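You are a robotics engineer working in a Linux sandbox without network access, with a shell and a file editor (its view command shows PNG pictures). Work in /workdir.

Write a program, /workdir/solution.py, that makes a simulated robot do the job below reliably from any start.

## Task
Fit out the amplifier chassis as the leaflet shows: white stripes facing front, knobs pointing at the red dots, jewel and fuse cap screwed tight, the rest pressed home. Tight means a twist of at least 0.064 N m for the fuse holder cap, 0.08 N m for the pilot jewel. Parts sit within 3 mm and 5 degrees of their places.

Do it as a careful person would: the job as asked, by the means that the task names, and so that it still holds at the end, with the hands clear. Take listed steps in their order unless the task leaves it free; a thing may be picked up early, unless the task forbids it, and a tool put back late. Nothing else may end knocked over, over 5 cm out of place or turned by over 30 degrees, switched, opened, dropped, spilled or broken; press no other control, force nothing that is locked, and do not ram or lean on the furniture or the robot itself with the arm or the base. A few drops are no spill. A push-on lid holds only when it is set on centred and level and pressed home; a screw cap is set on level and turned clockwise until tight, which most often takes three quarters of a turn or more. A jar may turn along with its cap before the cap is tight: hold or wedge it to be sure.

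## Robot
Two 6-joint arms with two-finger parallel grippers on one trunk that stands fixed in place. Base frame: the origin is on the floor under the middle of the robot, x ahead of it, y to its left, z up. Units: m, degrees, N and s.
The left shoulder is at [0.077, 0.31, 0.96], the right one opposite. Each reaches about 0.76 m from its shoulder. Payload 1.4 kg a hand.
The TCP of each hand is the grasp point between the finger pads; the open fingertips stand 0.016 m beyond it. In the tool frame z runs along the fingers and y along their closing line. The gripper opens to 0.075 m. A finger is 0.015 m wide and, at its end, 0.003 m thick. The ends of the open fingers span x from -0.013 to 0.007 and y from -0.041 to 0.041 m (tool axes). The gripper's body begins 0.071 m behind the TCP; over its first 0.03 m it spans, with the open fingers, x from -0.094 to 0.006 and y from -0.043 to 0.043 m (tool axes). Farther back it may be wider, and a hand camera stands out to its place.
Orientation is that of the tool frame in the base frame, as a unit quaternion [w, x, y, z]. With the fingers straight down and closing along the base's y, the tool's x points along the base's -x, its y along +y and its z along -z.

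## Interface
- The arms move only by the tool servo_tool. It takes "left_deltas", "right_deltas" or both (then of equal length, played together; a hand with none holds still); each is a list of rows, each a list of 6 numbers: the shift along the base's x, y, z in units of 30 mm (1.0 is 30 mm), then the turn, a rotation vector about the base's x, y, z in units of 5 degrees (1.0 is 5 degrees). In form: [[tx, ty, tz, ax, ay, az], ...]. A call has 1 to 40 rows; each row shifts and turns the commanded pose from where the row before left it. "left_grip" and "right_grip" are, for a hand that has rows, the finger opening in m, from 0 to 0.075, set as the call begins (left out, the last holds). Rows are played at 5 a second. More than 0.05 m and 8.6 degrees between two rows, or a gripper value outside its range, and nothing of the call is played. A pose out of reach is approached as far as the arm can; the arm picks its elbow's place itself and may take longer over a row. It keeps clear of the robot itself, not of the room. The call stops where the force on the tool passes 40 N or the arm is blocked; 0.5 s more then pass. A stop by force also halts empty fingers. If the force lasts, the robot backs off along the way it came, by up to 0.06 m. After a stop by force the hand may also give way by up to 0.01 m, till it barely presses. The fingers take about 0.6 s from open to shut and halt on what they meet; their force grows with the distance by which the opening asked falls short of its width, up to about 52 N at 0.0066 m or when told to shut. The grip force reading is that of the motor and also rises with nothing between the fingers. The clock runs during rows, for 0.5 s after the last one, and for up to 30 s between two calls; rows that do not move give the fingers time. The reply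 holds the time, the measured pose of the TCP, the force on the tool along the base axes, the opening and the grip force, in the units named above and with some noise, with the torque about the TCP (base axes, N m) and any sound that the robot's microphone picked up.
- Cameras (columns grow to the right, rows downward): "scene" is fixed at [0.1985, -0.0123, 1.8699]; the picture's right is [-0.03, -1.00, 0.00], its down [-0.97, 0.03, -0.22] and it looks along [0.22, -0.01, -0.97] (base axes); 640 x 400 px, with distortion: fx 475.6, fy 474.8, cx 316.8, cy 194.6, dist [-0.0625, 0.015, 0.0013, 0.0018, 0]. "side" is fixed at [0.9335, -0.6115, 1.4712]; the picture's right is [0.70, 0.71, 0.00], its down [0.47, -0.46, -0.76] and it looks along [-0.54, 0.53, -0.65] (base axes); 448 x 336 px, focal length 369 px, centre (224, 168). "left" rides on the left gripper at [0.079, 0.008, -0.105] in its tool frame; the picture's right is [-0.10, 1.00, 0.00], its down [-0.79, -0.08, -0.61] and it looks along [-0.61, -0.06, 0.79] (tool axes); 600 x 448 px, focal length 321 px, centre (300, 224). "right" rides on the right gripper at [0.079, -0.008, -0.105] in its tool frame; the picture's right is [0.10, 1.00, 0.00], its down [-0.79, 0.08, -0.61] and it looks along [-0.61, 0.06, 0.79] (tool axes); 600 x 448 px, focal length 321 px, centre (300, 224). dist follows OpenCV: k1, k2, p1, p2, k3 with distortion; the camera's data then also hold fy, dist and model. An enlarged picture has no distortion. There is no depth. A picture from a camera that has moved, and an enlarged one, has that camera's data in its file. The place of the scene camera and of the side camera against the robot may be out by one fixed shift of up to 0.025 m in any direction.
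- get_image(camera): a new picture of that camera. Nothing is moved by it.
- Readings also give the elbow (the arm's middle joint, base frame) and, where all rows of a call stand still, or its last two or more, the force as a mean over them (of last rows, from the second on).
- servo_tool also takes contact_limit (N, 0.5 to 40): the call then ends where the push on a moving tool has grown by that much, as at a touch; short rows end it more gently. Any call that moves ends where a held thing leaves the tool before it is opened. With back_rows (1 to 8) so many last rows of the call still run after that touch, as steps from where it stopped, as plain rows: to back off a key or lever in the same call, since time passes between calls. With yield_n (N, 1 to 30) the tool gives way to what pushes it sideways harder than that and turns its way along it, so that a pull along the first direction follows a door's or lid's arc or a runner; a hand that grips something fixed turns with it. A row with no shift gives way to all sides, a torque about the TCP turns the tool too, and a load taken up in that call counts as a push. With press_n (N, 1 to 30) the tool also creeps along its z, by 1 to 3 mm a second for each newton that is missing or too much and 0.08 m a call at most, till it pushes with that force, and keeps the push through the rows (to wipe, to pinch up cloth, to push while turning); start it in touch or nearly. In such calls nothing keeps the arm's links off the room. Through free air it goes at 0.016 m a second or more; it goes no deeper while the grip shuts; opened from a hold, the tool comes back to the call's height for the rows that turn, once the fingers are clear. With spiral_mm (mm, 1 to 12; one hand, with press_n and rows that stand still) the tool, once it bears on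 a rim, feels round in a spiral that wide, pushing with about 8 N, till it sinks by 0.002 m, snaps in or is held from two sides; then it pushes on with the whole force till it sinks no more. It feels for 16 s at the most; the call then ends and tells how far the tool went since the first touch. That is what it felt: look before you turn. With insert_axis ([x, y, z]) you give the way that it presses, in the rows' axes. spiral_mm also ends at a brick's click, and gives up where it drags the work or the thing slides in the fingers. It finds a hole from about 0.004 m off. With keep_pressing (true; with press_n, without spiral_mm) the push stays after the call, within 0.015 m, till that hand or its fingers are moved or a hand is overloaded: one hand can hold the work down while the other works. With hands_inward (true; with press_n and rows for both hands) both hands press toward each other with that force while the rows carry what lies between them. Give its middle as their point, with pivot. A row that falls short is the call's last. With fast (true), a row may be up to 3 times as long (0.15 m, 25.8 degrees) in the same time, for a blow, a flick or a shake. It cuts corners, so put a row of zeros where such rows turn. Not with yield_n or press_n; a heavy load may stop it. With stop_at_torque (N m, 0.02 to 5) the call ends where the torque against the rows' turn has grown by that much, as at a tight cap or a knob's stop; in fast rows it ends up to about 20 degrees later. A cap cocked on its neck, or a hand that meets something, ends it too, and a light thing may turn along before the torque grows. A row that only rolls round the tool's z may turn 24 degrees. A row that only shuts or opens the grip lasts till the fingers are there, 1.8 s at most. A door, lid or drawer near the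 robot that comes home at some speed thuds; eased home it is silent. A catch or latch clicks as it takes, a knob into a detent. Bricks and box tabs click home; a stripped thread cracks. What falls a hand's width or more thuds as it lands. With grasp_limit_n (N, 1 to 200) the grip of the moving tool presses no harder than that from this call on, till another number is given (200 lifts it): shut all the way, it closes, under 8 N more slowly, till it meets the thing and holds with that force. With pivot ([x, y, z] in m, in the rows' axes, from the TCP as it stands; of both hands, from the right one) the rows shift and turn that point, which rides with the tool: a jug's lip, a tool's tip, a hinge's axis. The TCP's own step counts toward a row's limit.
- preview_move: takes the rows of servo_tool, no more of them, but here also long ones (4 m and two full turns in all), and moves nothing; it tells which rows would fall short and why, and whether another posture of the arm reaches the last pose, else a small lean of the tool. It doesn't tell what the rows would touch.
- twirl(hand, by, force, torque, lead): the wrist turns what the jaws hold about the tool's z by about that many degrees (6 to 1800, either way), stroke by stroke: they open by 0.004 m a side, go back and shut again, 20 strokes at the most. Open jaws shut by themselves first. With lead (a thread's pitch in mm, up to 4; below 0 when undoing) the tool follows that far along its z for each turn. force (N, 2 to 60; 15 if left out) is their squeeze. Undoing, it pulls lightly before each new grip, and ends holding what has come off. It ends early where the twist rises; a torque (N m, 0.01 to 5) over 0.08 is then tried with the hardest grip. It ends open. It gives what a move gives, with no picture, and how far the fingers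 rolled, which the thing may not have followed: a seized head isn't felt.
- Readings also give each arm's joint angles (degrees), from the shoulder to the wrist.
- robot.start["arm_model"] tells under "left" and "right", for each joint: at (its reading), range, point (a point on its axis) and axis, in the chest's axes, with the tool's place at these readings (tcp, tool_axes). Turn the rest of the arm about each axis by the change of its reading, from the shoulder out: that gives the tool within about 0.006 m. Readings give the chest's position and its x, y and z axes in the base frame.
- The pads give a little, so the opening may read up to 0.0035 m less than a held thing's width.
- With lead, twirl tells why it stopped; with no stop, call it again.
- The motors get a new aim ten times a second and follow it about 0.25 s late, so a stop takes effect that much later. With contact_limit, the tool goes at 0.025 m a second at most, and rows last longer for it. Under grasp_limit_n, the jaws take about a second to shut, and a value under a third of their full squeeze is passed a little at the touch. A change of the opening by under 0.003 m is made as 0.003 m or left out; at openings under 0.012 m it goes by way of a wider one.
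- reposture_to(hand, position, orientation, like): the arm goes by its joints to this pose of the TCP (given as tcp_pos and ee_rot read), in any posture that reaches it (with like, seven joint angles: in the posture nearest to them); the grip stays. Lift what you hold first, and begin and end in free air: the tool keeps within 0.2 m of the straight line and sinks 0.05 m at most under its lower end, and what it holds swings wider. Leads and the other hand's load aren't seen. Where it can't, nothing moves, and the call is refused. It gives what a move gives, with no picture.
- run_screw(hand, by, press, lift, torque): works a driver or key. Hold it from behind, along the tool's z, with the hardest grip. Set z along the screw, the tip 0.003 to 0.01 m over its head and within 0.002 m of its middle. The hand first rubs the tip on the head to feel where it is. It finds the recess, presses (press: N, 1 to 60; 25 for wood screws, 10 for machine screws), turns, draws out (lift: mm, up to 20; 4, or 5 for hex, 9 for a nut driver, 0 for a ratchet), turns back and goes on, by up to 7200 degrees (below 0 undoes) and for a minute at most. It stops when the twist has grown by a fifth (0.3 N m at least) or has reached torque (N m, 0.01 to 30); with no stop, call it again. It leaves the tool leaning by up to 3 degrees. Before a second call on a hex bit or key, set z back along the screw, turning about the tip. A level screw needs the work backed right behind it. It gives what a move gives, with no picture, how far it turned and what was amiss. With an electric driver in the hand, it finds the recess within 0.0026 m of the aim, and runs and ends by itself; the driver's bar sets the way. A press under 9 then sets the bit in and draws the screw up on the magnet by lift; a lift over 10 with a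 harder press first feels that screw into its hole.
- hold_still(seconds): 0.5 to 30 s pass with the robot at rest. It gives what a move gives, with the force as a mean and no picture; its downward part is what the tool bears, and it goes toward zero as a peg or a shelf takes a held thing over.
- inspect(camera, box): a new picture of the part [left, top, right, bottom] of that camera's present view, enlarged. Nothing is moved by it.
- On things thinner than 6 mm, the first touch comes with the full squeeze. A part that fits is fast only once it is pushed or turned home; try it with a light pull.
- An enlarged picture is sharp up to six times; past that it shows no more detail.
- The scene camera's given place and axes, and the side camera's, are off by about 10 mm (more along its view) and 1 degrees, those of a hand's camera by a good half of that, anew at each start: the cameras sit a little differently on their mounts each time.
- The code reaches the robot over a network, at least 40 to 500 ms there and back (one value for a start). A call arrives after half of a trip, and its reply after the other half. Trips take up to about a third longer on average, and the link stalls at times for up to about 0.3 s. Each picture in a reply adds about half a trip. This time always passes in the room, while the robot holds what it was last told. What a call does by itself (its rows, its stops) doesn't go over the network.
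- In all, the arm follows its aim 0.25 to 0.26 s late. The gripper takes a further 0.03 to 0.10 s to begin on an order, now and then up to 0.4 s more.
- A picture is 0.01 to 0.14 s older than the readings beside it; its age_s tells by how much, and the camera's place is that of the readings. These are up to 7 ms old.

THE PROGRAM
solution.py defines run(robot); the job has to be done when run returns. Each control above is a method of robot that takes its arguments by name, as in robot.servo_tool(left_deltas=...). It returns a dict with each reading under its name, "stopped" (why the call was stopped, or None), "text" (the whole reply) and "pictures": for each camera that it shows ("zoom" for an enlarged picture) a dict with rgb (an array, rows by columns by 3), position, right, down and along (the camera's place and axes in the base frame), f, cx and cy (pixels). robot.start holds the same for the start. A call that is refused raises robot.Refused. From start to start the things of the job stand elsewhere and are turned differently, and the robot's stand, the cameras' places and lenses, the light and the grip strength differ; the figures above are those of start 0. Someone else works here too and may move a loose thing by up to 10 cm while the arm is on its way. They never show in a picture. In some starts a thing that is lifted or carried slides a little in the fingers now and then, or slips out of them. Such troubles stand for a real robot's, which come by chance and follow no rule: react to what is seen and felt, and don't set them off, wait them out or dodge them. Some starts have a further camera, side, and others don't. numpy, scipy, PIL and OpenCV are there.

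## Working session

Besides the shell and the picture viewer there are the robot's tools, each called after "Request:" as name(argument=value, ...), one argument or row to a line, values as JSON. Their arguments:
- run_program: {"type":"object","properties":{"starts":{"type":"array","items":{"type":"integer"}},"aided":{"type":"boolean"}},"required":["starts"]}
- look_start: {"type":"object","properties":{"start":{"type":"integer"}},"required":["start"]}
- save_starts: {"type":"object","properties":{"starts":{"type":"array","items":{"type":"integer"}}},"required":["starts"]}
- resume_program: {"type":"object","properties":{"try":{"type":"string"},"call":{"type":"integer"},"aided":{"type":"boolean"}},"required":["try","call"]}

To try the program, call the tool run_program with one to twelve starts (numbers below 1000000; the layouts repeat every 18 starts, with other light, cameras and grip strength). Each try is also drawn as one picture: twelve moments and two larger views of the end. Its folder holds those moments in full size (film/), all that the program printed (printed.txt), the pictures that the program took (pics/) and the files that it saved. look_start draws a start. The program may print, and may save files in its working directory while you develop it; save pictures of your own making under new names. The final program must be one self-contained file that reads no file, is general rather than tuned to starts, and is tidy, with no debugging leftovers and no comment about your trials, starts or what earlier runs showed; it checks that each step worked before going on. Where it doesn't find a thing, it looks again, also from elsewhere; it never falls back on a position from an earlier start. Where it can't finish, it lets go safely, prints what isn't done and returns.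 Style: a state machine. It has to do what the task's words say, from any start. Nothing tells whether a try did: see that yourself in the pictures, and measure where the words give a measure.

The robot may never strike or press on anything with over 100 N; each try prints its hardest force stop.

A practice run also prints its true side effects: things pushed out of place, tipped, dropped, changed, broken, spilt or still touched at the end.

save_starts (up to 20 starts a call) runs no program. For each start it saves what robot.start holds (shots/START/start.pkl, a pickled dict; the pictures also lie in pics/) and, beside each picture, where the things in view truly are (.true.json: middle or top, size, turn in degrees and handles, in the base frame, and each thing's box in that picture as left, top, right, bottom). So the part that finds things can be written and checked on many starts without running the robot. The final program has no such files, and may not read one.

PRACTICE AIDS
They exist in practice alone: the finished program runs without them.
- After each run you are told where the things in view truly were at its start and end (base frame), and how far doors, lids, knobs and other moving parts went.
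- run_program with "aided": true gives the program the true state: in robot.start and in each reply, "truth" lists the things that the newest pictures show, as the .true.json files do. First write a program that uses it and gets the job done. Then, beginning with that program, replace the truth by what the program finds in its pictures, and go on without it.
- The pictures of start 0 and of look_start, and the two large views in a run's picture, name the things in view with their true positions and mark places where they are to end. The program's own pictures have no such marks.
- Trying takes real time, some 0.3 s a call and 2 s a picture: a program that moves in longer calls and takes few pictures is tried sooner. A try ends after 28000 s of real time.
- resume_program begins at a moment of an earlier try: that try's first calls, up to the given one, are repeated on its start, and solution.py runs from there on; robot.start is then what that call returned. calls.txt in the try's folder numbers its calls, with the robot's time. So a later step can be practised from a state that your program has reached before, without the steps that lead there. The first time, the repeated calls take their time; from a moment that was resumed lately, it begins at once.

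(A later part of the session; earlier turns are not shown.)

```bash
cd /workdir; cat src/00_head.py src/50_robot.py
```

```text
"""Fit out the amplifier chassis in the order of the leaflet.

All poses are 4 x 4 matrices in the frame of the chassis: origin in the middle of its top plate,
x to the back, y to the left, z up. The lettering on the plate ties every camera, and through the
hand cameras both arms, to that frame. Lengths are in metres and angles in radians.
"""
import base64
import zlib
from dataclasses import dataclass, field

import cv2
import numpy as np
from scipy.optimize import least_squares

MM = 1e-3
DEG = np.pi / 180
UP = np.array([0.0, 0.0, 1.0])
SIDES = {"left": 1, "right": -1}


class Trouble(Exception):
    """A step did not work out; the state machine looks again and goes on from what it sees."""


class Stopped(Trouble):
    """The robot cut a move short."""


def trace(*args):  #DEV
    pass  #DEV


def record(*args, **more):  #DEV
    pass  #DEV


# ---------------------------------------------------------------------------------------------
# Rigid motions
# ---------------------------------------------------------------------------------------------

def unit(v):
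    return v / np.maximum(np.linalg.norm(v, axis=-1, keepdims=True), 1e-12)


def wrap(angle):
    return (angle + np.pi) % (2 * np.pi) - np.pi


def length(v):
    return np.linalg.norm(v, axis=-1)


def rotation(vector):
    vector = np.asarray(vector, float)
    angle = length(vector)[..., None, None]
    skew = np.cross(np.eye(3), unit(vector)[..., None, :])
    return np.eye(3) + np.sin(angle) * skew + (1 - np.cos(angle)) * skew @ skew


def rotation_vector(matrix):
    skew = np.array([matrix[2, 1] - matrix[1, 2], matrix[0, 2] - matrix[2, 0], matrix[1, 0] - matrix[0, 1]]) / 2
    sine = np.linalg.norm(skew)
    return skew * np.arctan2(sine, (np.trace(matrix[:3, :3]) - 1) / 2) / max(sine, 1e-12)


def frame(axes=np.eye(3), origin=(0, 0, 0)):
    """Pose(s) from axes (as columns) and origin."""
    axes, origin = np.asarray(axes, float), np.asarray(origin, float)
    pose = np.zeros(np.broadcast_shapes(axes.shape[:-2], origin.shape[:-1]) + (4, 4))
    pose[..., :3, :3], pose[..., :3, 3], pose[..., 3, 3] = axes, origin, 1
    return pose


def turn(axis, angle):
    """Pose(s) of a turn about the axis with that index."""
    angle = np.asarray(angle, float)
    pose = np.tile(np.eye(4), angle.shape + (1, 1))
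    i, j = (axis + 1) % 3, (axis + 2) % 3
    pose[..., i, i] = pose[..., j, j] = np.cos(angle)
    pose[..., j, i], pose[..., i, j] = np.sin(angle), -np.sin(angle)
    return pose


def shift(x=0.0, y=0.0, z=0.0):
    return frame(origin=np.stack(np.broadcast_arrays(x, y, z), -1))


def nudge(six):
    """Pose from a shift and a rotation vector."""
    return frame(rotation(six[3:]), six[:3])


def invert(pose):
    axes = np.swapaxes(pose[..., :3, :3], -1, -2)
    return frame(axes, -(axes @ pose[..., :3, 3:])[..., 0])


def carry(pose, points):
    """Points given in the frame of the pose(s), in the outer frame."""
    points = np.asarray(points, float)
    moved = points @ np.swapaxes(pose[..., :3, :3], -1, -2)
    return moved + (pose[..., :3, 3] if points.ndim == 1 else pose[..., None, :3, 3])


def gap(start, end):
    """Shift and rotation vector, both in the outer axes, that lead from one pose to another."""
    return np.r_[end[:3, 3] - start[:3, 3], rotation_vector(end[:3, :3] @ start[:3, :3].T)]


def advance(pose, six):
    """The pose after a shift and a turn about its own origin, both in the outer axes."""
    return frame(rotation(six[..., 3:]) @ pose[..., :3, :3], pose[..., :3, 3] + six[..., :3])


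def heading(pose):
    return np.arctan2(pose[..., 1, 0], pose[..., 0, 0])


# ---------------------------------------------------------------------------------------------
# The robot: cameras and arms in the frame of the chassis
# ---------------------------------------------------------------------------------------------

ROUGH_BASE = shift(-.585, 0, -.797)


class Camera:
    """Takes enlarged pictures of places."""

    def __init__(self, robot, name):
        picture = robot.start["pictures"][name]
        self.robot, self.name = robot, name
        self.whole, self.distortion = View.of(picture), picture.get("dist", (0, 0))[:2]
        self.whites = []

    @property
    def white(self):
        """The colour of the top plate in this camera's pictures."""
        return np.median(self.whites, 0)

    def balance(self, view):
        pixels = view.project(np.stack(np.meshgrid(np.linspace(-.09, .02, 12), np.linspace(-.16, .16, 30), 0), -1))
        u, v = pixels[view.shows(pixels)].astype(int).T
        if len(u) > 100 and len(self.whites) < 9:
            self.whites.append(np.percentile(view.rgb[v, u], 55, axis=0))

    def place(self, read=None):
        """The camera's true pose, given the one that came with its latest picture."""
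        raise NotImplementedError

    def outline(self):
        """The camera's whole view from where it is now, without a new picture."""
        return self.whole.at(self.place())

    def raw_pixels(self, points):
        view = self.outline()
        flat = np.clip((view.project(points) - view.centre) / view.focal, -1.5, 1.5)
        square = (flat ** 2).sum(-1, keepdims=True)
        return view.centre + view.focal * flat * (1 + self.distortion[0] * square + self.distortion[1] * square ** 2)

    def take(self, middle, zoom):
        half = self.whole.size / zoom / 2
        middle = np.clip(middle, half, self.whole.size - half)
        box = [round(float(edge), 2) for edge in (*(middle - half), *(middle + half))]
        view = View.of(self.robot.inspect(camera=self.name, box=box)["pictures"]["zoom"])
        return view.at(self.place(view.pose))

    def shoot(self, points, most=6.0):
        """One picture of these points, as large as it can be."""
        pixels = np.clip(self.raw_pixels(points), 0, self.whole.size)
        low, high = pixels.min(0), pixels.max(0)
        return self.take((low + high) / 2, np.clip((self.whole.size / (high - low + 6)).min(), 1.05, most))

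    def map(self, height, low, high, resolution):
        """A top view of a level rectangle, pieced together from as many pictures as it takes."""
        view = self.outline()
        grid = np.stack(np.meshgrid(*np.linspace(low, high, 40).T, height), -1).reshape(-1, 3)
        zoom = np.clip(resolution * np.median(view.depth(grid)) / view.focal, 1.05, 6)
        pixels = self.raw_pixels(grid)
        pixels, step = pixels[view.shows(pixels)], .9 * view.size / zoom
        tiles = []
        if len(pixels):
            count = np.ceil((np.ptp(pixels, axis=0) + 1) / step)
            corner = (pixels.min(0) + pixels.max(0) - count * step) / 2
            tiles = [self.take(corner + (cell + .5) * step, zoom) for cell in np.unique((pixels - corner) // step, axis=0)]
        return stitch(top_view(tiles[0].eye if tiles else view.eye, height, low, high, resolution), tiles)


class FixedCamera(Camera):
    """A camera in the room."""

    def __init__(self, robot, name):
        super().__init__(robot, name)
        self.pose = ROUGH_BASE @ self.whole.pose

    def place(self, read=None):
        return self.pose

    def register(self, lettering):
        """Finds the camera's true pose by the lettering; tells whether that worked."""
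        ahead = carry(self.pose @ invert(self.whole.pose), (.58, 0, 0))[:2]
        view = self.map(0, ahead - (.2, .42), ahead + (.2, .42), 1200)
        found = lettering.locate(view, .26, np.arange(-15, 16, 3) * DEG, [1], (.03, .03))
        if found:
            self.pose = found[0] @ invert(view.pose) @ self.pose
            view = self.map(0, (-.1, -.17), (.05, .17), 2400)
            found = lettering.refine(view, (.05, .05), False)
        if found:
            self.pose = found[0] @ invert(view.pose) @ self.pose
            self.balance(view.at(found[0]))
        return bool(found)

    def robot_base(self):
        """The robot's level base frame, as far as this camera's given place tells it."""
        level = turn(2, heading(self.pose @ invert(self.whole.pose)))
        return shift(*self.pose[:3, 3] - carry(level, self.whole.eye)) @ level


class HandCamera(Camera):
    def __init__(self, robot, arm):
        super().__init__(robot, arm.side)
        self.arm = arm

    def place(self, read=None):
        if read is not None:
            self.arm.track(read @ invert(self.arm.model.nominal_mount))
        return self.arm.tool @ self.arm.model.mount


class Arm:
    """One arm with its gripper and its camera, moved and read in true poses."""
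    ROW = np.array([.03] * 3 + [5 * DEG] * 3)

    def __init__(self, robot, side):
        self.robot, self.side = robot, side
        self.origin = shift(.06, .3 * SIDES[side], .96)
        self.rest = np.array([80 * SIDES[side], -5, 75, 60, 0, 0]) * DEG
        self.camera = HandCamera(robot, self)
        self.q, self.lag, self.snaps = None, np.zeros(6), 0
        self.read(robot.start)
        self.aim, self.opening = self.reading, self.width
        self.model = ArmModel(ROUGH_BASE @ self.origin, invert(self.aim) @ self.camera.whole.pose)

    def read(self, reply):
        w, *axis = reply[self.side + "_ee_rot"]
        angle = 2 * np.arctan2(np.linalg.norm(axis), w)
        self.reply, self.width = reply, reply[self.side + "_grip_width"]
        self.snaps += any("heard" in line and "snap" in line for line in reply["text"].splitlines())
        self.track(frame(rotation(unit(np.array(axis)) * angle), reply[self.side + "_tcp_pos"]))

    def track(self, reading):
        q = inverse(invert(self.origin) @ reading)
        if self.q is not None:
            self.lag = np.clip(self.lag + q - self.q, -ArmModel.BACKLASH, ArmModel.BACKLASH)
        self.q, self.reading = q, reading

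    @property
    def tool(self):
        return self.model.tool(self.q, self.lag)

    @property
    def aimed(self):
        return inverse(invert(self.origin) @ self.aim)

    @property
    def parked(self):
        return np.abs(self.q - self.rest).max() < 5 * DEG

    def play(self, steps, grip=None, **options):
        """Plays steps of the aim, given in the robot's axes."""
        if grip is not None:
            self.opening = options[self.side + "_grip"] = float(np.clip(grip, 0, .075))
        for first in range(0, len(steps), 40):
            rows = np.array(steps[first:first + 40])
            self.read(self.robot.servo_tool(**{self.side + "_deltas": (rows / self.ROW).tolist()}, **options))
            for row in rows:
                self.aim = advance(self.aim, row)
            if self.reply["stopped"]:
                reason = self.reply["stopped"]
                self.regain()
                raise Stopped(reason)

    def regain(self):
        """Sets the aim to where the arm is; a stop leaves it at an unknown place nearby."""
        self.aim, reply = self.reading, self.reply
        try:
            self.read(self.robot.reposture_to(hand=self.side, position=reply[self.side + "_tcp_pos"],
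                                              orientation=reply[self.side + "_ee_rot"], like=reply[self.side + "_joint angles"]))
        except self.robot.Refused as refusal:  #DEV
            trace("refused", refusal)  #DEV
        except self.robot.Refused:
            pass

    def steps_through(self, angles, stretch=1):
        """Steps of the aim through these motor angles."""
        aims = [self.aim, *(self.origin @ forward(np.asarray(angles)))]
        steps = []
        for before, after in zip(aims, aims[1:]):
            step = gap(before, after)
            count = int(max(length(step[:3]) / .048, length(step[3:]) / (8.4 * DEG)) / stretch) + 1
            steps += [step / count] * count
        return steps

    def follow(self, waypoints, **options):
        """Moves through motor angles along straight lines between them, easing in and out."""
        angles = np.array([self.q, *waypoints])
        fine = np.concatenate([np.linspace(a, b, 12, endpoint=False) for a, b in zip(angles, angles[1:])] + [angles[-1:]])
        tools = forward(fine)
        lengths = [max(length(step[:3]) / .044, length(step[3:]) / (7.8 * DEG), 1e-6) for step in map(gap, tools, tools[1:])]
        along = np.r_[0, np.cumsum(lengths)]
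        speeds = np.ones(int(along[-1]) + 2)
        speeds[[0, -1]] = .5
        stations = np.cumsum(speeds) / speeds.sum() * along[-1]
        self.play(self.steps_through(np.stack([np.interp(stations, along, joint) for joint in fine.T], -1)), **options)

    def glide(self, tool, speed=.06, slack=0.0):
        """Moves along a straight line to a true pose."""
        start = self.tool
        whole = gap(start, tool)
        count = int(max(length(whole[:3]), .25 * length(whole[3:])) / (.2 * speed)) + 1
        tools = advance(start, np.linspace(0, whole, count + 1)[1:])
        self.play(self.steps_through(self.model.motor_angles(tools) + slack))

    def approach(self, tool, way, distances):
        """Closes in on a true pose along `way`; tells by how much the joints trail their aim in doing so."""
        slack = np.zeros(6)
        for index, distance in enumerate(distances):
            station = shift(*-way * distance) @ tool
            aim = self.model.motor_angles(station) + slack
            self.play(self.steps_through([(self.aimed + aim) / 2, aim]))
            trace(f"    approach {distance / MM:.0f} off", (gap(station, self.tool) / np.repeat([MM, DEG], 3)).round(1))  #DEV
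            if index and length(gap(self.tool, station)[:3]) > 8 * MM:
                raise Trouble("something is in the hand's way")
            slack += (self.aimed - self.q + self.lag - slack) * (.7 if index else 1)
        return slack

    def settle(self, tool, tolerance=MM, tries=2):
        """Shifts the aim till the tool rests at a true pose; tells how far it is still off."""
        for _ in range(tries):
            if length(gap(self.tool, tool)[:3] * (1, 1, .6)) > tolerance:
                change = self.model.motor_angles(tool) - self.model.motor_angles(self.tool)
                self.play(self.steps_through([self.aimed + .8 * change]))
        return length(gap(self.tool, tool)[:3])

    def give(self, q, force, point):
        """How far the aim has to lie beyond the motor angles q for the hand to press with forces at a point."""
        axes, lever = self.model.base[:3, :3], point - self.model.tool(q)[:3, 3]
        return np.concatenate([force @ axes, np.cross(lever, force) @ axes], -1) @ jacobian(q) / STIFFNESS

    def shove(self, q, force, point):
        """Presses down briefly, leaning the push only as far as the soft joints need to bear it."""
        lean = np.stack(np.meshgrid(*[np.linspace(-.5, .5, 21)] * 2), -1).reshape(-1, 2)
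        give = self.give(q, force * np.c_[lean, -np.ones(len(lean))], point)
        strain = np.maximum((np.abs(give) / MOST_GIVE).max(1), 1) - np.minimum(joint_room(q + give), 0) / (10 * DEG)
        best = np.argmin(strain + 4 * (lean ** 2).sum(1))
        trace(f"  shove {force} lean {lean[best]} give {(give[best] / DEG).round(1)} room {joint_room(q + give[best]) / DEG:.0f}")  #DEV
        self.play(self.steps_through(q + np.outer((.2, .4, .4, 1, 1, .4, .03), give[best]), 3), fast=True)

    def grip(self, opening, force=200):
        self.play([np.zeros(6)] * (1 if opening else 2), opening, grasp_limit_n=force)

    def balls(self, q, load=None, opening=None):
        """Balls that fill the fingers, the rest of the hand, what it holds and the arm at these motor angles."""
        hand = np.vstack([finger_balls(self.width if opening is None else opening), BODY, np.zeros((0, 4)) if load is None else load])
        return np.concatenate([carry_balls(self.model.tool(q), hand), arm_balls(self.model.base, q)], -2)

    def solids(self):
        """The room that the other arm has to leave this one."""
        balls = [] if self.parked else self.balls(self.q)
        return [Solid.cylinder(shift(*centre), radius + .015, -radius - .015, radius + .015)
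                for *centre, radius in balls if radius != 19 * MM and (radius > .01 or radius < 2 * MM)]

    def route(self, goal, solids, load=None, opening=None):
        """Waypoints to motor angles that keep off the solids, the more so the farther from both ends; or None."""
        ends = self.balls(np.array([self.q, goal]), load, opening)
        tight = clearance(ends, solids)

        def clear(start, end):
            balls = self.balls(np.linspace(start, end, 2 + int(np.abs(end - start).max() / (1.5 * DEG))), load, opening)
            away = length(balls[:, None, 0, :3] - ends[:, 0, :3])
            return (clearance(balls, solids) >= np.minimum((tight + .15 * away).min(1) - 1.5 * MM, .018)).all()

        def travel(vias):
            return np.abs(np.diff([self.q, *vias, goal], axis=0) * (1, 1, 1, .7, .7, .4)).sum()

        if joint_room(goal) < -2 * DEG:
            return None
        rises = np.outer((0, 4, 8, 13, 19, 26, 35), (0, -1, 0, .6, 0, 0))
        swerves = np.random.default_rng(0).normal((0, -15, 10, 5, 0, 0), (8, 10, 15, 15, 12, 8), (40, 6))
        for detours in (rises[:1], rises, np.vstack([rises, swerves])):
            firsts, lasts = ([via for via in np.clip(end + detours * DEG, JOINT_LOW + DEG, JOINT_HIGH - DEG) if clear(end, via)]
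                             for end in (self.q, goal))
            pairs = sorted(((first, last) for first in firsts for last in lasts), key=travel)
            for first, last in pairs[:50] + pairs[50::8]:
                if clear(first, last):
                    return [first, last, goal]
        return None

    def move(self, goal, solids, load=None, opening=None):
        route = self.route(goal, solids, load, opening)
        if not route:
            raise Trouble("no clear way for the arm")
        self.follow(route, grip=opening)

    def outlooks(self, target, distances, solids, aside=(12 * DEG, 24 * DEG), count=8000):
        """Motor angles at which the camera has the target beside the fingers, and where the camera is then."""
        low, high = (-np.pi, 0, -np.pi, aside[0], distances[0]), (np.pi, 70 * DEG, np.pi, aside[1], distances[1])
        yaw, pitch, roll, tilt, distance = np.random.default_rng(0).uniform(low, high, (count, 5)).T
        axes = turn(2, yaw) @ turn(1, np.pi - pitch) @ turn(2, roll)
        cameras = axes @ self.model.mount @ turn(0, tilt)
        eyes = target - cameras[:, :3, 2] * distance[:, None]
        q = self.model.motor_angles(shift(*(eyes - cameras[:, :3, 3]).T) @ axes)
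        able = (joint_room(q) > 8 * DEG) & (np.abs(q[:, 4]) < 62 * DEG) & (np.abs(q[:, 5]) < 95 * DEG)
        able[able] = clearance(self.balls(q[able]), solids, .04) > .03
        return q[able], eyes[able]

    def sight(self, view, found):
        """Corrects the arm's model by a pose of its camera that the lettering has given."""
        if found and found[2] >= 10:
            self.model.learn(self.q, self.lag, *found[:2])
            self.camera.balance(view.at(found[0]))
```

```bash
cd /workdir; cat src/55_bench.py src/30_room.py
```

```text
# ---------------------------------------------------------------------------------------------
# The bench: where everything is
# ---------------------------------------------------------------------------------------------

# Where a part's foot is when it stands in a hole of the left or the right tray, in that tray's frame.
TRAY_HOLES = {
    RECTIFIER: [(0, x, y, 5) for x in (94, 14) for y in (-45, 45)],
    POWER: [(0, x, y, 5) for x in (94, 14) for y in (-45, 45)],
    CAPACITOR: [(0, x, y, 6) for x in (94, 14) for y in (-45, 45)],
    PREAMP: [(0, -75.5, y, 10) for y in (-60, 0, 60)],
    FUSE: [(1, -25.4, 60, 5)],
    BULB: [(1, -25.4, -20, 7)],
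}
COUNTS = {CAPACITOR: 1, RECTIFIER: 1, POWER: 2, SHIELD: 3, JEWEL: 1, KNOB: 3, PREAMP: 3, CAP: 1, BULB: 1, FUSE: 1}


@dataclass(eq=False)
class Part:
    """One part, with the close pictures that show it where it is and the tool poses that failed to take it.

    It has no pose while it is carried or lost.
    """
    kind: Kind
    pose: np.ndarray = None
    pictures: list = field(default_factory=list)
    failures: list = field(default_factory=list)

    def moved(self, pose):
        self.pose, self.pictures = pose, []


@dataclass(eq=False)
class Socket:
    """Where a part goes, and how high its foot is as it meets the rim, when it may be let go and when it is home.

    It is `fast` once the part has snapped in or has been screwed tight, and `done` once that has been checked.
    """
    kind: Kind
    x: float
    y: float
    rim: float
    free: float
    home: float
    part: Part = None
    fast: bool = False
    done: bool = False

    def pose(self, height):
        return shift(self.x, self.y, height)


def leaflet():
    """The sockets in the order of the leaflet."""
    steps = [(RECTIFIER, OCTAL_SOCKETS[:1], 12.5, 2, 1), (POWER, OCTAL_SOCKETS[1:3], 12.5, 2, 1),
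             (PREAMP, NOVAL_SOCKETS, 9, 3, 2), (SHIELD, NOVAL_SOCKETS, 56, 3, 1),
             (BULB, [PILOT], 10, 2, 1), (FUSE, [FUSE_HOLDER], 10, -4, -12), (CAPACITOR, OCTAL_SOCKETS[3:], 12.5, 2, 1),
             (JEWEL, [PILOT], 10, 7, 4), (CAP, [FUSE_HOLDER], 10, 7, 4), (KNOB, SHAFTS, 13.5, 4, 3)]
    return [Socket(kind, *MM * np.array([*place, *heights])) for kind, places, *heights in steps for place in places]


def plausible(match):
    return match.share > .3 and match.edges > .08 and match.edges + .3 * match.colours > .2


class Bench:
    def __init__(self):
        self.trays = [shift(-.097, .305 * side, TABLE) for side in SIDES.values()]
        self.parts = [Part(kind) for kind, count in COUNTS.items() for _ in range(count)]
        self.sockets = leaflet()
        self.clutter, self.ghosts = [], []

    def loose(self, kind=None):
        """The parts, or those of one kind, that are in no socket."""
        seated = [socket.part for socket in self.sockets]
        return [part for part in self.parts if part not in seated and kind in (None, part.kind)]

    @property
    def floors(self):
        return [Solid.box((-137.5, -92.5, 0), (137.5, 92.5, 16), tray) for tray in self.trays] + [PLATE]

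    def part_solids(self, but=None):
        parts = [part for part in self.parts if part is not but and part.pose is not None]
        return [solid for part in parts for solid in part.kind.solids(part.pose)]

    def solids(self, but=None):
        """Everything but one part."""
        return CHASSIS + self.floors[:2] + self.clutter + self.part_solids(but)

    def find_trays(self, picture):
        for index, tray in enumerate(self.trays):
            for reach in (1, 10):
                spread = reach * np.diag([.005, .005, 0, 0, 0, .015])[[0, 1, 5]]
                match = fit(TRAY_KIND, tray, spread, [picture], CHASSIS, colour=30, rounds=6)
                if match.edges > .22:
                    self.trays[index] = match.pose
                    break

    def bare(self, picture):
        """A mask of where the picture shows the table, the trays or the top plate, if not a part still sought."""
        view = picture.view
        mask = np.zeros(picture.shown.shape, np.float32)
        view.paint(mask, TABLE_TOP.top(), 1)
        for floor in self.floors:
            view.paint(mask, floor.corners(1.5 * MM), 0)
            view.paint(mask, floor.top(), 1)
        labels = [Solid.box((-137, -52, 16), (-118, 52, 16), tray) for tray in self.trays]
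        sheets = [LEAFLET.moved(shift(y=y)) for y in (-.035, .035)]
        for solid in FITTINGS + sheets + labels + self.part_solids():
            view.paint(mask, solid.corners(MM), 0)
        for *centre, radius in picture.balls:
            if view.depth(centre) > .05:
                cv2.circle(mask, view.project(centre).astype(int), int(1.2 * radius * view.focal / view.depth(centre)), 0, -1)
        return mask * picture.shown

    def find_clutter(self, picture):
        """Notes whatever else lies on the table, such as the plugs of the test leads, as low boxes."""
        mask = ((picture.ground < .2) & (self.bare(picture) > 0)).astype(np.uint8)
        for floor in self.floors:
            picture.view.paint(mask, floor.corners(8 * MM), 0)
        mask = cv2.morphologyEx(mask, cv2.MORPH_OPEN, np.ones((9, 9), np.uint8))
        self.clutter = []
        for outline in cv2.findContours(mask, cv2.RETR_EXTERNAL, cv2.CHAIN_APPROX_SIMPLE)[0]:
            points = picture.view.on_level(outline[:, 0], TABLE + 5 * MM)[:, :2]
            middle, size, angle = cv2.minAreaRect(points.astype(np.float32))
            if min(size) < .02:
                self.clutter.append(Solid(shift(*middle, TABLE) @ turn(2, angle * DEG), np.r_[np.array(size) / 2, 9 * MM]))

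    def search(self, part, picture):
        """The best match in the picture for a part whose pose is not known."""
        kind, solids = part.kind, self.solids()
        options = [fit_resting(kind, guess, [picture], solids, self.floors)
                   for guess in candidates(kind, picture, self.bare(picture), self.floors)]
        holes = [self.trays[tray] @ shift(*MM * np.array(place)) for tray, *place in TRAY_HOLES.get(kind, ())]
        for hole in holes:
            match = judge(kind, hole, [picture], solids, blur=MM)
            if match.share > .3 and match.colours > -.1:
                match = fit(kind, hole, freedom(kind, hole, .5 * MM, 0), [picture], solids, rounds=2)
                if plausible(match):
                    match.score += .03
                    options = [other for other in options if length(other.pose[:2, 3] - hole[:2, 3]) > .015] + [match]
        self.options = options  #DEV
        options = [match for match in options if plausible(match) and not self.refuted(kind, match.pose)]
        return max(options, key=lambda match: match.score, default=None)

    def refuted(self, kind, pose):
        return any(other is kind and length(kind.middle(pose) - kind.middle(ghost)) < kind.radius for other, ghost in self.ghosts)

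    def update(self, picture):
        """Forgets the loose parts that the picture does not show where they were, and seeks all that are lost."""
        for part in self.loose():
            if part.pose is not None:
                match = judge(part.kind, part.pose, [picture], self.solids(part), blur=MM)
                if match.share > .5 and not plausible(match):
                    trace(f"  gone {part.kind.name} e{match.edges:.2f} c{match.colours:.2f} s{match.share:.2f}")  #DEV
                    part.moved(None)
        for part in self.loose():
            if part.pose is None:
                match = self.search(part, picture)
                part.moved(match and match.pose)
                record("search", part.kind, None, match, [picture])  #DEV

    def refit(self, part, pictures):
        """The match of a loose part near its pose, be it in a hole of a tray or resting on something."""
        kind, pose, solids = part.kind, part.pose, self.solids(part)
        if kind in TRAY_HOLES and upright(pose) and lowered(kind, pose, self.floors)[2, 3] > pose[2, 3] + 3 * MM:
            return fit(kind, pose, freedom(kind, pose, 1.5 * MM, 0), pictures, solids)
        return fit_resting(kind, pose, pictures, solids, self.floors)

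    def places(self):
        """A grid of points where a loose part could lie."""
        points = np.stack(np.meshgrid(np.arange(-.26, .16, .02), np.arange(-.56, .57, .02), 0), -1).reshape(-1, 3)
        points[:, 2] = level(points, self.floors) + .012
        points = points[(points[:, 0] < .125) | (np.abs(points[:, 1]) > .2)]
        return points[clearance(np.c_[points, np.zeros(len(points))][:, None], FITTINGS) > 5 * MM]


# ---------------------------------------------------------------------------------------------
# What stands in the arms' way
# ---------------------------------------------------------------------------------------------

TABLE, TRAY = -58 * MM, -42 * MM


@dataclass
class Solid:
    """A box, widened all round its own z by a radius; a cylinder is such a box without width."""
    pose: np.ndarray
    half: np.ndarray
    radius: float = 0.0

    @classmethod
    def box(cls, low, high, pose=np.eye(4)):
        low, high = np.array(low) * MM, np.array(high) * MM
        return cls(pose @ shift(*(low + high) / 2), (high - low) / 2)

    @classmethod
    def cylinder(cls, pose, radius, foot, top):
        return cls(pose @ shift(z=(foot + top) / 2), np.array([0, 0, (top - foot) / 2]), radius)

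    def moved(self, motion):
        return Solid(motion @ self.pose, self.half, self.radius)

    def distance(self, points):
        x, y, z = np.moveaxis(np.abs((points - self.pose[:3, 3]) @ self.pose[:3, :3]) - self.half, -1, 0)
        side = np.hypot(np.maximum(x, 0), np.maximum(y, 0)) + np.minimum(np.maximum(x, y), 0) - self.radius
        return np.hypot(np.maximum(side, 0), np.maximum(z, 0)) + np.minimum(np.maximum(side, z), 0)

    def corners(self, margin=0.0):
        signs = np.array([(x, y, z) for x in (-1, 1) for y in (-1, 1) for z in (-1, 1)])
        rim = (self.radius + margin) * np.c_[np.cos(np.arange(12) * 30 * DEG), np.sin(np.arange(12) * 30 * DEG), np.zeros(12)]
        return carry(self.pose, ((signs * (self.half + (0, 0, margin)))[:, None] + rim).reshape(-1, 3))

    def top(self):
        return carry(self.pose, self.half * [(1, 1, 1), (1, -1, 1), (-1, -1, 1), (-1, 1, 1)])

    def bounds(self):
        axes = np.abs(self.pose[:3, :3])
        reach = axes @ self.half + self.radius * np.hypot(axes[:, 0], axes[:, 1])
        return self.pose[:3, 3] - reach, self.pose[:3, 3] + reach


def clearance(balls, solids, horizon=.02):
    """The least distance, up to the horizon, between each set of balls (x, y, z, radius) and the solids."""
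    flat = balls.reshape(-1, 4)
    least = np.full(len(flat), float(horizon))
    if len(flat):
        low, high = (flat[:, :3] - flat[:, 3:] - horizon).T.copy(), (flat[:, :3] + flat[:, 3:] + horizon).T.copy()
        lowest, highest = low.min(1), high.max(1)
        for solid in solids:
            start, end = solid.bounds()
            if (lowest < end).all() and (highest > start).all():
                near = np.flatnonzero((low[2] < end[2]) & (low[1] < end[1]) & (high[1] > start[1])
                                      & (low[0] < end[0]) & (high[0] > start[0]))
                least[near] = np.minimum(least[near], solid.distance(flat[near, :3]) - flat[near, 3])
    return least.reshape(balls.shape[:-1]).min(-1, initial=horizon)


def carry_balls(poses, balls):
    centres = carry(poses, balls[..., :3])
    return np.concatenate([centres, np.broadcast_to(balls[..., 3:], centres.shape[:-1] + (1,))], -1)


# Balls that fill a finger (y from its pad outwards) and the rest of the hand, in the tool's frame.
FINGER = MM * np.array([(x, radius, z, radius) for z, radius, row in [
    (14.5, 1.5, (5.5, 1, -3.5)), (11, 2, (5, -7)), (7, 2.5, (4.5, -3, -10)), (-1, 3.5, (3.5, -7, -17)),
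    (-11, 5, (2, -12, -25)), (-23, 7, (0, -17, -34)), (-38, 11, (-4, -26, -48)), (-55, 14, (-7, -32, -57, -82)),
] for x in row])
BODY = MM * np.array([(x, y, -73, 19) for x in (-9, -34, -59, -83) for y in (-26, 0, 26)] + [
    (-44, 0, -105, 35), (-44, 0, -135, 35), (-44, 0, -166, 44), (5, 0, -122, 15), (30, 0, -125, 15),
    (56, 0, -128, 15), (88, 0, -128, 26), (80, 0, -112, 21)])
FINGERTIP = 16 * MM


def finger_balls(opening):
    finger = FINGER + np.multiply.outer(opening, [(0, .5, 0, 0)])
    return np.concatenate([finger, finger * (1, -1, 1, 1)], -2)


def arm_balls(base, q):
    """Balls along the upper arm, the forearm and the wrist."""
    _, upper, fore, pitch, *_ = link_frames(q)
    rows = [(upper, (0, .09, .18), .06), (fore, (0, .06, .12, .18), .055), (pitch, (0, .06), .05)]
    return np.concatenate([carry_balls(base @ link, np.array([(0, 0, z, radius) for z in heights]))
                           for link, heights, radius in rows], -2)


# The chassis: where its sockets are, how high they stand and how wide they are.
OCTAL_SOCKETS = [(60, 50), (60, -12), (60, -74), (-12, 125)]
NOVAL_SOCKETS = [(-2, 20), (-2, -43), (-2, -106)]
SHAFTS = [(-62, -12), (-62, -74), (-62, -136)]
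PILOT, FUSE_HOLDER = (-62, 75), (-68, 150)
TABLE_TOP = Solid.box((-275, -700, -200), (250, 700, -58))
PLATE = Solid.box((-100, -180, -58), (100, 180, 0))
LEAFLET = Solid.box((0, -215, 0), (100, 215, 400), shift(.128, 0, TABLE) @ turn(1, 15 * DEG))
FITTINGS = [Solid.box((27, 93, 0), (97, 173, 62)), Solid.box((33, -174, 0), (91, -117, 50))] + [
    Solid.cylinder(shift(x * MM, y * MM), radius * MM, 0, height * MM) for places, radius, height in [
        (OCTAL_SOCKETS, 17, 12.5), (NOVAL_SOCKETS, 11.2, 9), (SHAFTS, 4, 14), ([PILOT], 8, 10), ([FUSE_HOLDER], 7, 10),
    ] for x, y in places]
CHASSIS = [TABLE_TOP, PLATE, LEAFLET] + FITTINGS
```

```bash
cd /workdir; cat dev/tr.sh; dev/tr.sh 025_start25 | cut -c1-230 | head -n 130
```

```text
#!/bin/bash
# tr.sh run [from-pattern] : compact trace
grep -v "^  search\|  approach\|^  cal \|^  refit\|^  bearings" /workdir/runs/$1/trace.txt | sed -E 's/ +/ /g; s/\[ /[/g; s/ \]/]/g; s/ (tube|shield|holder|pointer|pilot|mains|can) / /g; s/ ax \[[^]]*\]//; s/ shove ([0-9]+) lean.*give/ shove \1/' | cut -c1-150
== calibrate capacitor #0 t=0
!! Trouble a hand's camera does not find the chassis #44
== recover capacitor #44 t=46
== calibrate capacitor #44 t=46
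!! Trouble a hand's camera does not find the chassis #88
== recover capacitor #88 t=88
== calibrate capacitor #88 t=88
== survey capacitor #146 t=177
== choose capacitor #153 t=177
 seen capacitor [-101.9 345.1 -11.6] e0.30 c1.00 s1.00 moved [0.1 -0. 0.4] 2d ERR [0.1 0.1 0.4] tilt 1/0 yaw -88.0
plan capacitor [-102. 345. -12.] left slant 21 tool [-0. 0. 37.] roll 0.00 start 0.05 total 0.21 direct
== pick capacitor #154 t=177
 seen capacitor [-101. 347.9 -13.1] e0.39 c0.72 s1.00 moved [1. 2.5 -1.1] 2d ERR [1. 2.9 -1.1] tilt 1/0 yaw -88.0
 grip 33.2 of 34.8 off [-0.1 -0.1 -0.5 0.1 -0. -0.]
== seat capacitor #164 t=205
 held capacitor [-15.7 124.8 73.2] e0.26 c0.44 s0.95 moved [-1.1 -0.2 1.2] 1d ERR [0.3 0.8 0.2] tilt 1/1 yaw -112.0
 felt [0.6 0.5 10.6]
 held capacitor [-9.4 124.8 50.2] e0.27 c0.51 s0.97 moved [1.5 -0.6 -0.3] 1d ERR [2.6 -0.2 -0.8] tilt 0/0 yaw -112.0
 felt [2.9 0.4 9.7]
 sink 1.5 N [2.8 0.4 8.9]
 sink 1.5 N [2.5 1. 8.5]
 sink 4 N [2.4 1. 7.6]
 sink 4 N [2.4 1. 7.1]
 sink 4 N [2.5 1. 6.7]
 sink 8 N [2.2 1.1 3.4]
 sink 8 N [2.1 1.1 3.]
 held capacitor [-10.3 126.4 43.2] e0.26 c0.41 s0.97 moved [-0.5 0.3 0.2] 2d ERR [0.7 1.4 -2.8] tilt 1/1 yaw -112.0
== inspect capacitor #196 t=247
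 seated capacitor [-11.4 125.2 46.] e0.32 c0.67 s1.00 moved [0.6 0.2 4.] 1d ERR [0.6 0.2 -0.] tilt 1/0 yaw -113.0
 stripe 1.22 at -20.0
 angle -23.0
== fasten capacitor #199 t=249
 stroke 23 of 23 left slant 21 [-0. 0. 37.]
 grip 34.1 of 34.8 off [-0.9 1.6 -2.8 0.2 0.3 0.2]
 twist left 0.3
 shove 16 [-0. 5.9 3.6 5.7 -0.2 0.2] room 23
 pressed z -0.4
 shove 21 [-0. 7.7 4.7 7.5 -0.3 0.2] room 24
 pressed z -3.7
 shove 26 [-0. 9.5 5.8 9.3 -0.3 0.3] room 24
 >>> # 212 ['heard: snap']
 pressed z -4.8
== inspect capacitor #214 t=272
 seated capacitor [-11.7 124.8 41.6] e0.33 c0.49 s1.00 moved [0.3 -0.2 -1.9] 1d ERR [0.3 -0.2 0.6] tilt 1/0 yaw -90.0
 stripe 0.98 at 3.5
 angle 0.4
== tick_off capacitor #217 t=274
== survey knob #217 t=274
== choose knob #225 t=279
 seen knob [-76.8 -252.2 -33.] e0.27 c0.90 s1.00 moved [-0. -0.1 0.] 1d ERR [-0.8 -0.2 0.] tilt 1/0 yaw -88.0
 seen knob [-71.9 -371.9 -33.] e0.23 c0.89 s1.00 moved [-0. -0.1 0.] 2d ERR [17.1 -72.9 0.] tilt 1/0 yaw 60.0
 seen knob [-88.6 -298.1 -33.] e0.26 c0.77 s1.00 moved [0. 0. 0.] 0d ERR [0.4 0.9 0.] tilt 0/0 yaw 60.0
plan knob [-77. -252. -33.] right slant 35 tool [-6. 0. 23.] roll 0.00 start 0.45 total 1.26 direct
== pick knob #228 t=279
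 seen knob [-77.1 -252.4 -34.] e0.41 c0.56 s1.00 moved [-0.2 -0.1 -1.] 2d ERR [-1.1 -0.4 -1.] tilt 2/0 yaw -88.0
 grip 12.7 of 12.0 off [-0.3 -0.3 -0.7 -0.3 -0.1 0.1]
== seat knob #236 t=294
 held knob [-61. -12.3 45.8] e0.39 c0.23 s0.92 moved [0.5 1.1 1.1] 1d ERR [-1. -0.3 -0.2] tilt 1/2 yaw -89.0
 felt [-0.6 0.1 13.6]
 held knob [-64.9 -11.6 23.2] e0.38 c0.05 s0.92 moved [-2. -0. 0.8] 1d ERR [-2.9 0.4 0.2] tilt 0/2 yaw -89.0
 felt [-1.7 3.9 14.6]
 held knob [-63.5 -8.2 23.5] e0.39 c0.05 s0.92 moved [0.4 -0. 0.2] 1d ERR [-2.5 0.8 0.5] tilt 1/2 yaw -90.0
 felt [0.9 -3.2 14.4]
 held knob [-61.6 -15.4 23.1] e0.40 c0.08 s0.91 moved [-0.3 0. -0.1] 1d ERR [-2.6 -0.4 0.1] tilt 0/1 yaw -90.0
 felt [-0. -0.1 4.5]
 held knob [-62.2 -11.8 13.5] e0.41 c0.18 s0.91 moved [-0. -0.1 0.1] 1d ERR [-3.2 0.2 0.5] tilt 0/1 yaw -90.0
== fasten knob #279 t=352
 stroke -1 of -1 left slant 14 [-1. 0. 21.]
 grip 19.8 of 12.0 off [-0.7 0.7 -4.1 -0. 0.1 0.1]
!! Trouble the fingers missed the part #288
== recover knob #288 t=368
== survey knob #290 t=370
== inspect knob #298 t=376
 seated knob [-62. -11.8 13.2] e0.08 c-0.91 s1.00 moved [-0. 0.2 0.2] 4d ERR [24. -55.8 -120.8] tilt 0/29 yaw -31.0
== survey knob #301 t=382
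== choose knob #309 t=387
 seen knob [-88.5 -298.4 -33.1] e0.27 c0.80 s0.91 moved [0.1 -0.1 -0.1] 0d ERR [0.5 0.6 -0.1] tilt 0/0 yaw 60.0
plan knob [-72. -372. -33.] right slant 35 tool [-6. 0. 23.] roll 0.00 start 0.47 total 1.28 direct
== pick knob #310 t=387
 seen knob [-72.2 -371.3 -34.] e0.41 c0.72 s1.00 moved [-0.4 -0. -1.] 1d ERR [16.8 -72.3 -1.] tilt 1/0 yaw 60.0
 grip 12.7 of 12.0 off [1.2 -0.4 -0. 0. -0. -0.1]
== seat knob #320 t=403
 held knob [-64.7 -11. 44.1] e0.40 c0.24 s0.95 moved [-0.7 1.2 0.3] 1d ERR [5.3 -135. -119.9] tilt 1/41 yaw 179.0
 felt [1.2 -0.3 12.]
 held knob [-62.4 -12.6 22.] e0.37 c0.13 s0.93 moved [-1.6 -0.3 1.1] 2d ERR [7.6 -136.6 -142.] tilt 2/41 yaw 179.0
 felt [-0.5 4.1 14.4]
 held knob [-63.1 -7.7 23.3] e0.40 c0.13 s0.92 moved [-0.2 0.1 0.1] 0d ERR [6.9 -131.7 -140.7] tilt 0/41 yaw 179.0
 felt [2.4 -3. 14.6]
 held knob [-59.1 -15.4 23.5] e0.36 c0.21 s0.92 moved [0.5 -0. -0.1] 1d ERR [10.9 -138.4 -140.5] tilt 1/41 yaw 179.0
 felt [0.9 0.2 4.7]
 held knob [-61.7 -11.6 13.8] e0.41 c0.22 s0.91 moved [-0.6 0.1 0.2] 1d ERR [8.3 -134.6 -150.2] tilt 1/41 yaw 179.0
== fasten knob #363 t=460
 stroke 0 of 0 left slant 14 [-1. 0. 21.]
 >>> # 365 ['heard: thud']
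 grip 18.3 of 12.0 off [0.2 -0. -0.3 0.3 -0.2 -0.1]
!! Trouble the fingers missed the part #371
== recover knob #371 t=476
== survey knob #373 t=478
== inspect knob #381 t=483
 seated knob [-62. -12. 13.] e0.14 c-0.35 s1.00 moved [-0. -0. 0.] 1d ERR [7. -123. 4.] tilt 1/0 yaw -179.0
== survey knob #384 t=489
== choose knob #392 t=494
 seen knob [-58.8 -12.2 9.] e0.26 c0.63 s0.97 moved [-0. -0.2 -0.] 1d ERR [10.2 -123.2 -0.] tilt 1/0 yaw -179.0
plan knob [-59. -12. 9.] right slant 63 tool [-1. 0. 15.] roll 0.00 start 0.28 total 1.47 direct
== pick knob #393 t=494
 seen knob [-57.9 -10.7 12.7] e0.39 c0.42 s0.99 moved [0.9 1.3 3.7] 0d ERR [11.1 -121.7 3.7] tilt 0/0 yaw -179.0
 grip 12.4 of 12.0 off [0.8 -0.1 0.2 -0.2 -0.1 0.1]
== seat knob #401 t=510
 held knob [-65.8 -12.6 44.7] e0.30 c0.32 s1.00 moved [-2.4 0.9 1.] 6d ERR [3.2 -123.6 35.7] tilt 6/0 yaw -179.0
 felt [2. 0.6 5.6]
 sink 1.5 N [2.6 -0.2 5.5]
 sink 4 N [2.4 -0.5 4.2]
 held knob [-59.6 -12.7 13.4] e0.27 c0.33 s0.97 moved [-0.1 -0.1 0.6] 4d ERR [9.4 -123.7 4.4] tilt 4/0 yaw -179.0
 felt [2.8 5.2 14.7]
 held knob [-59.7 -7.4 23.5] e0.24 c0.35 s0.99 moved [-0.4 0.1 0.1] 1d ERR [9.3 -118.4 14.5] tilt 1/0 yaw -179.0
 felt [1.7 0.2 6.5]
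 sink 1.5 N [3. -1.2 5.7]
 sink 1.5 N [2.9 -0.9 6.]
 sink 4 N [2.6 -1.2 4.5]
 held knob [-60.5 -13.1 13.4] e0.28 c0.29 s0.98 moved [-0.7 0. 0.1] 1d ERR [8.5 -124.1 4.4] tilt 1/0 yaw -179.0
!! Stopped stopped in row 3 (right hand): the held thing left the tool; the commanded pose is now the measured one #441
== recover knob #441 t=562
== survey knob #443 t=564
== inspect knob #452 t=574
 seated knob [-62.2 -12.2 11.6] e0.32 c-0.29 s0.99 moved [-0.2 -0.2 -1.4] 13d ERR [6.8 -123.2 2.6] tilt 1/0 yaw -179.0
 angle 11.6
== fasten knob #455 t=580
 stroke -12 of -12 left slant 14 [-1. 0. 21.]
 grip 12.7 of 12.0 off [2.2 0.3 2.7 0. -0.3 0.3]
 twist left -0.1
```

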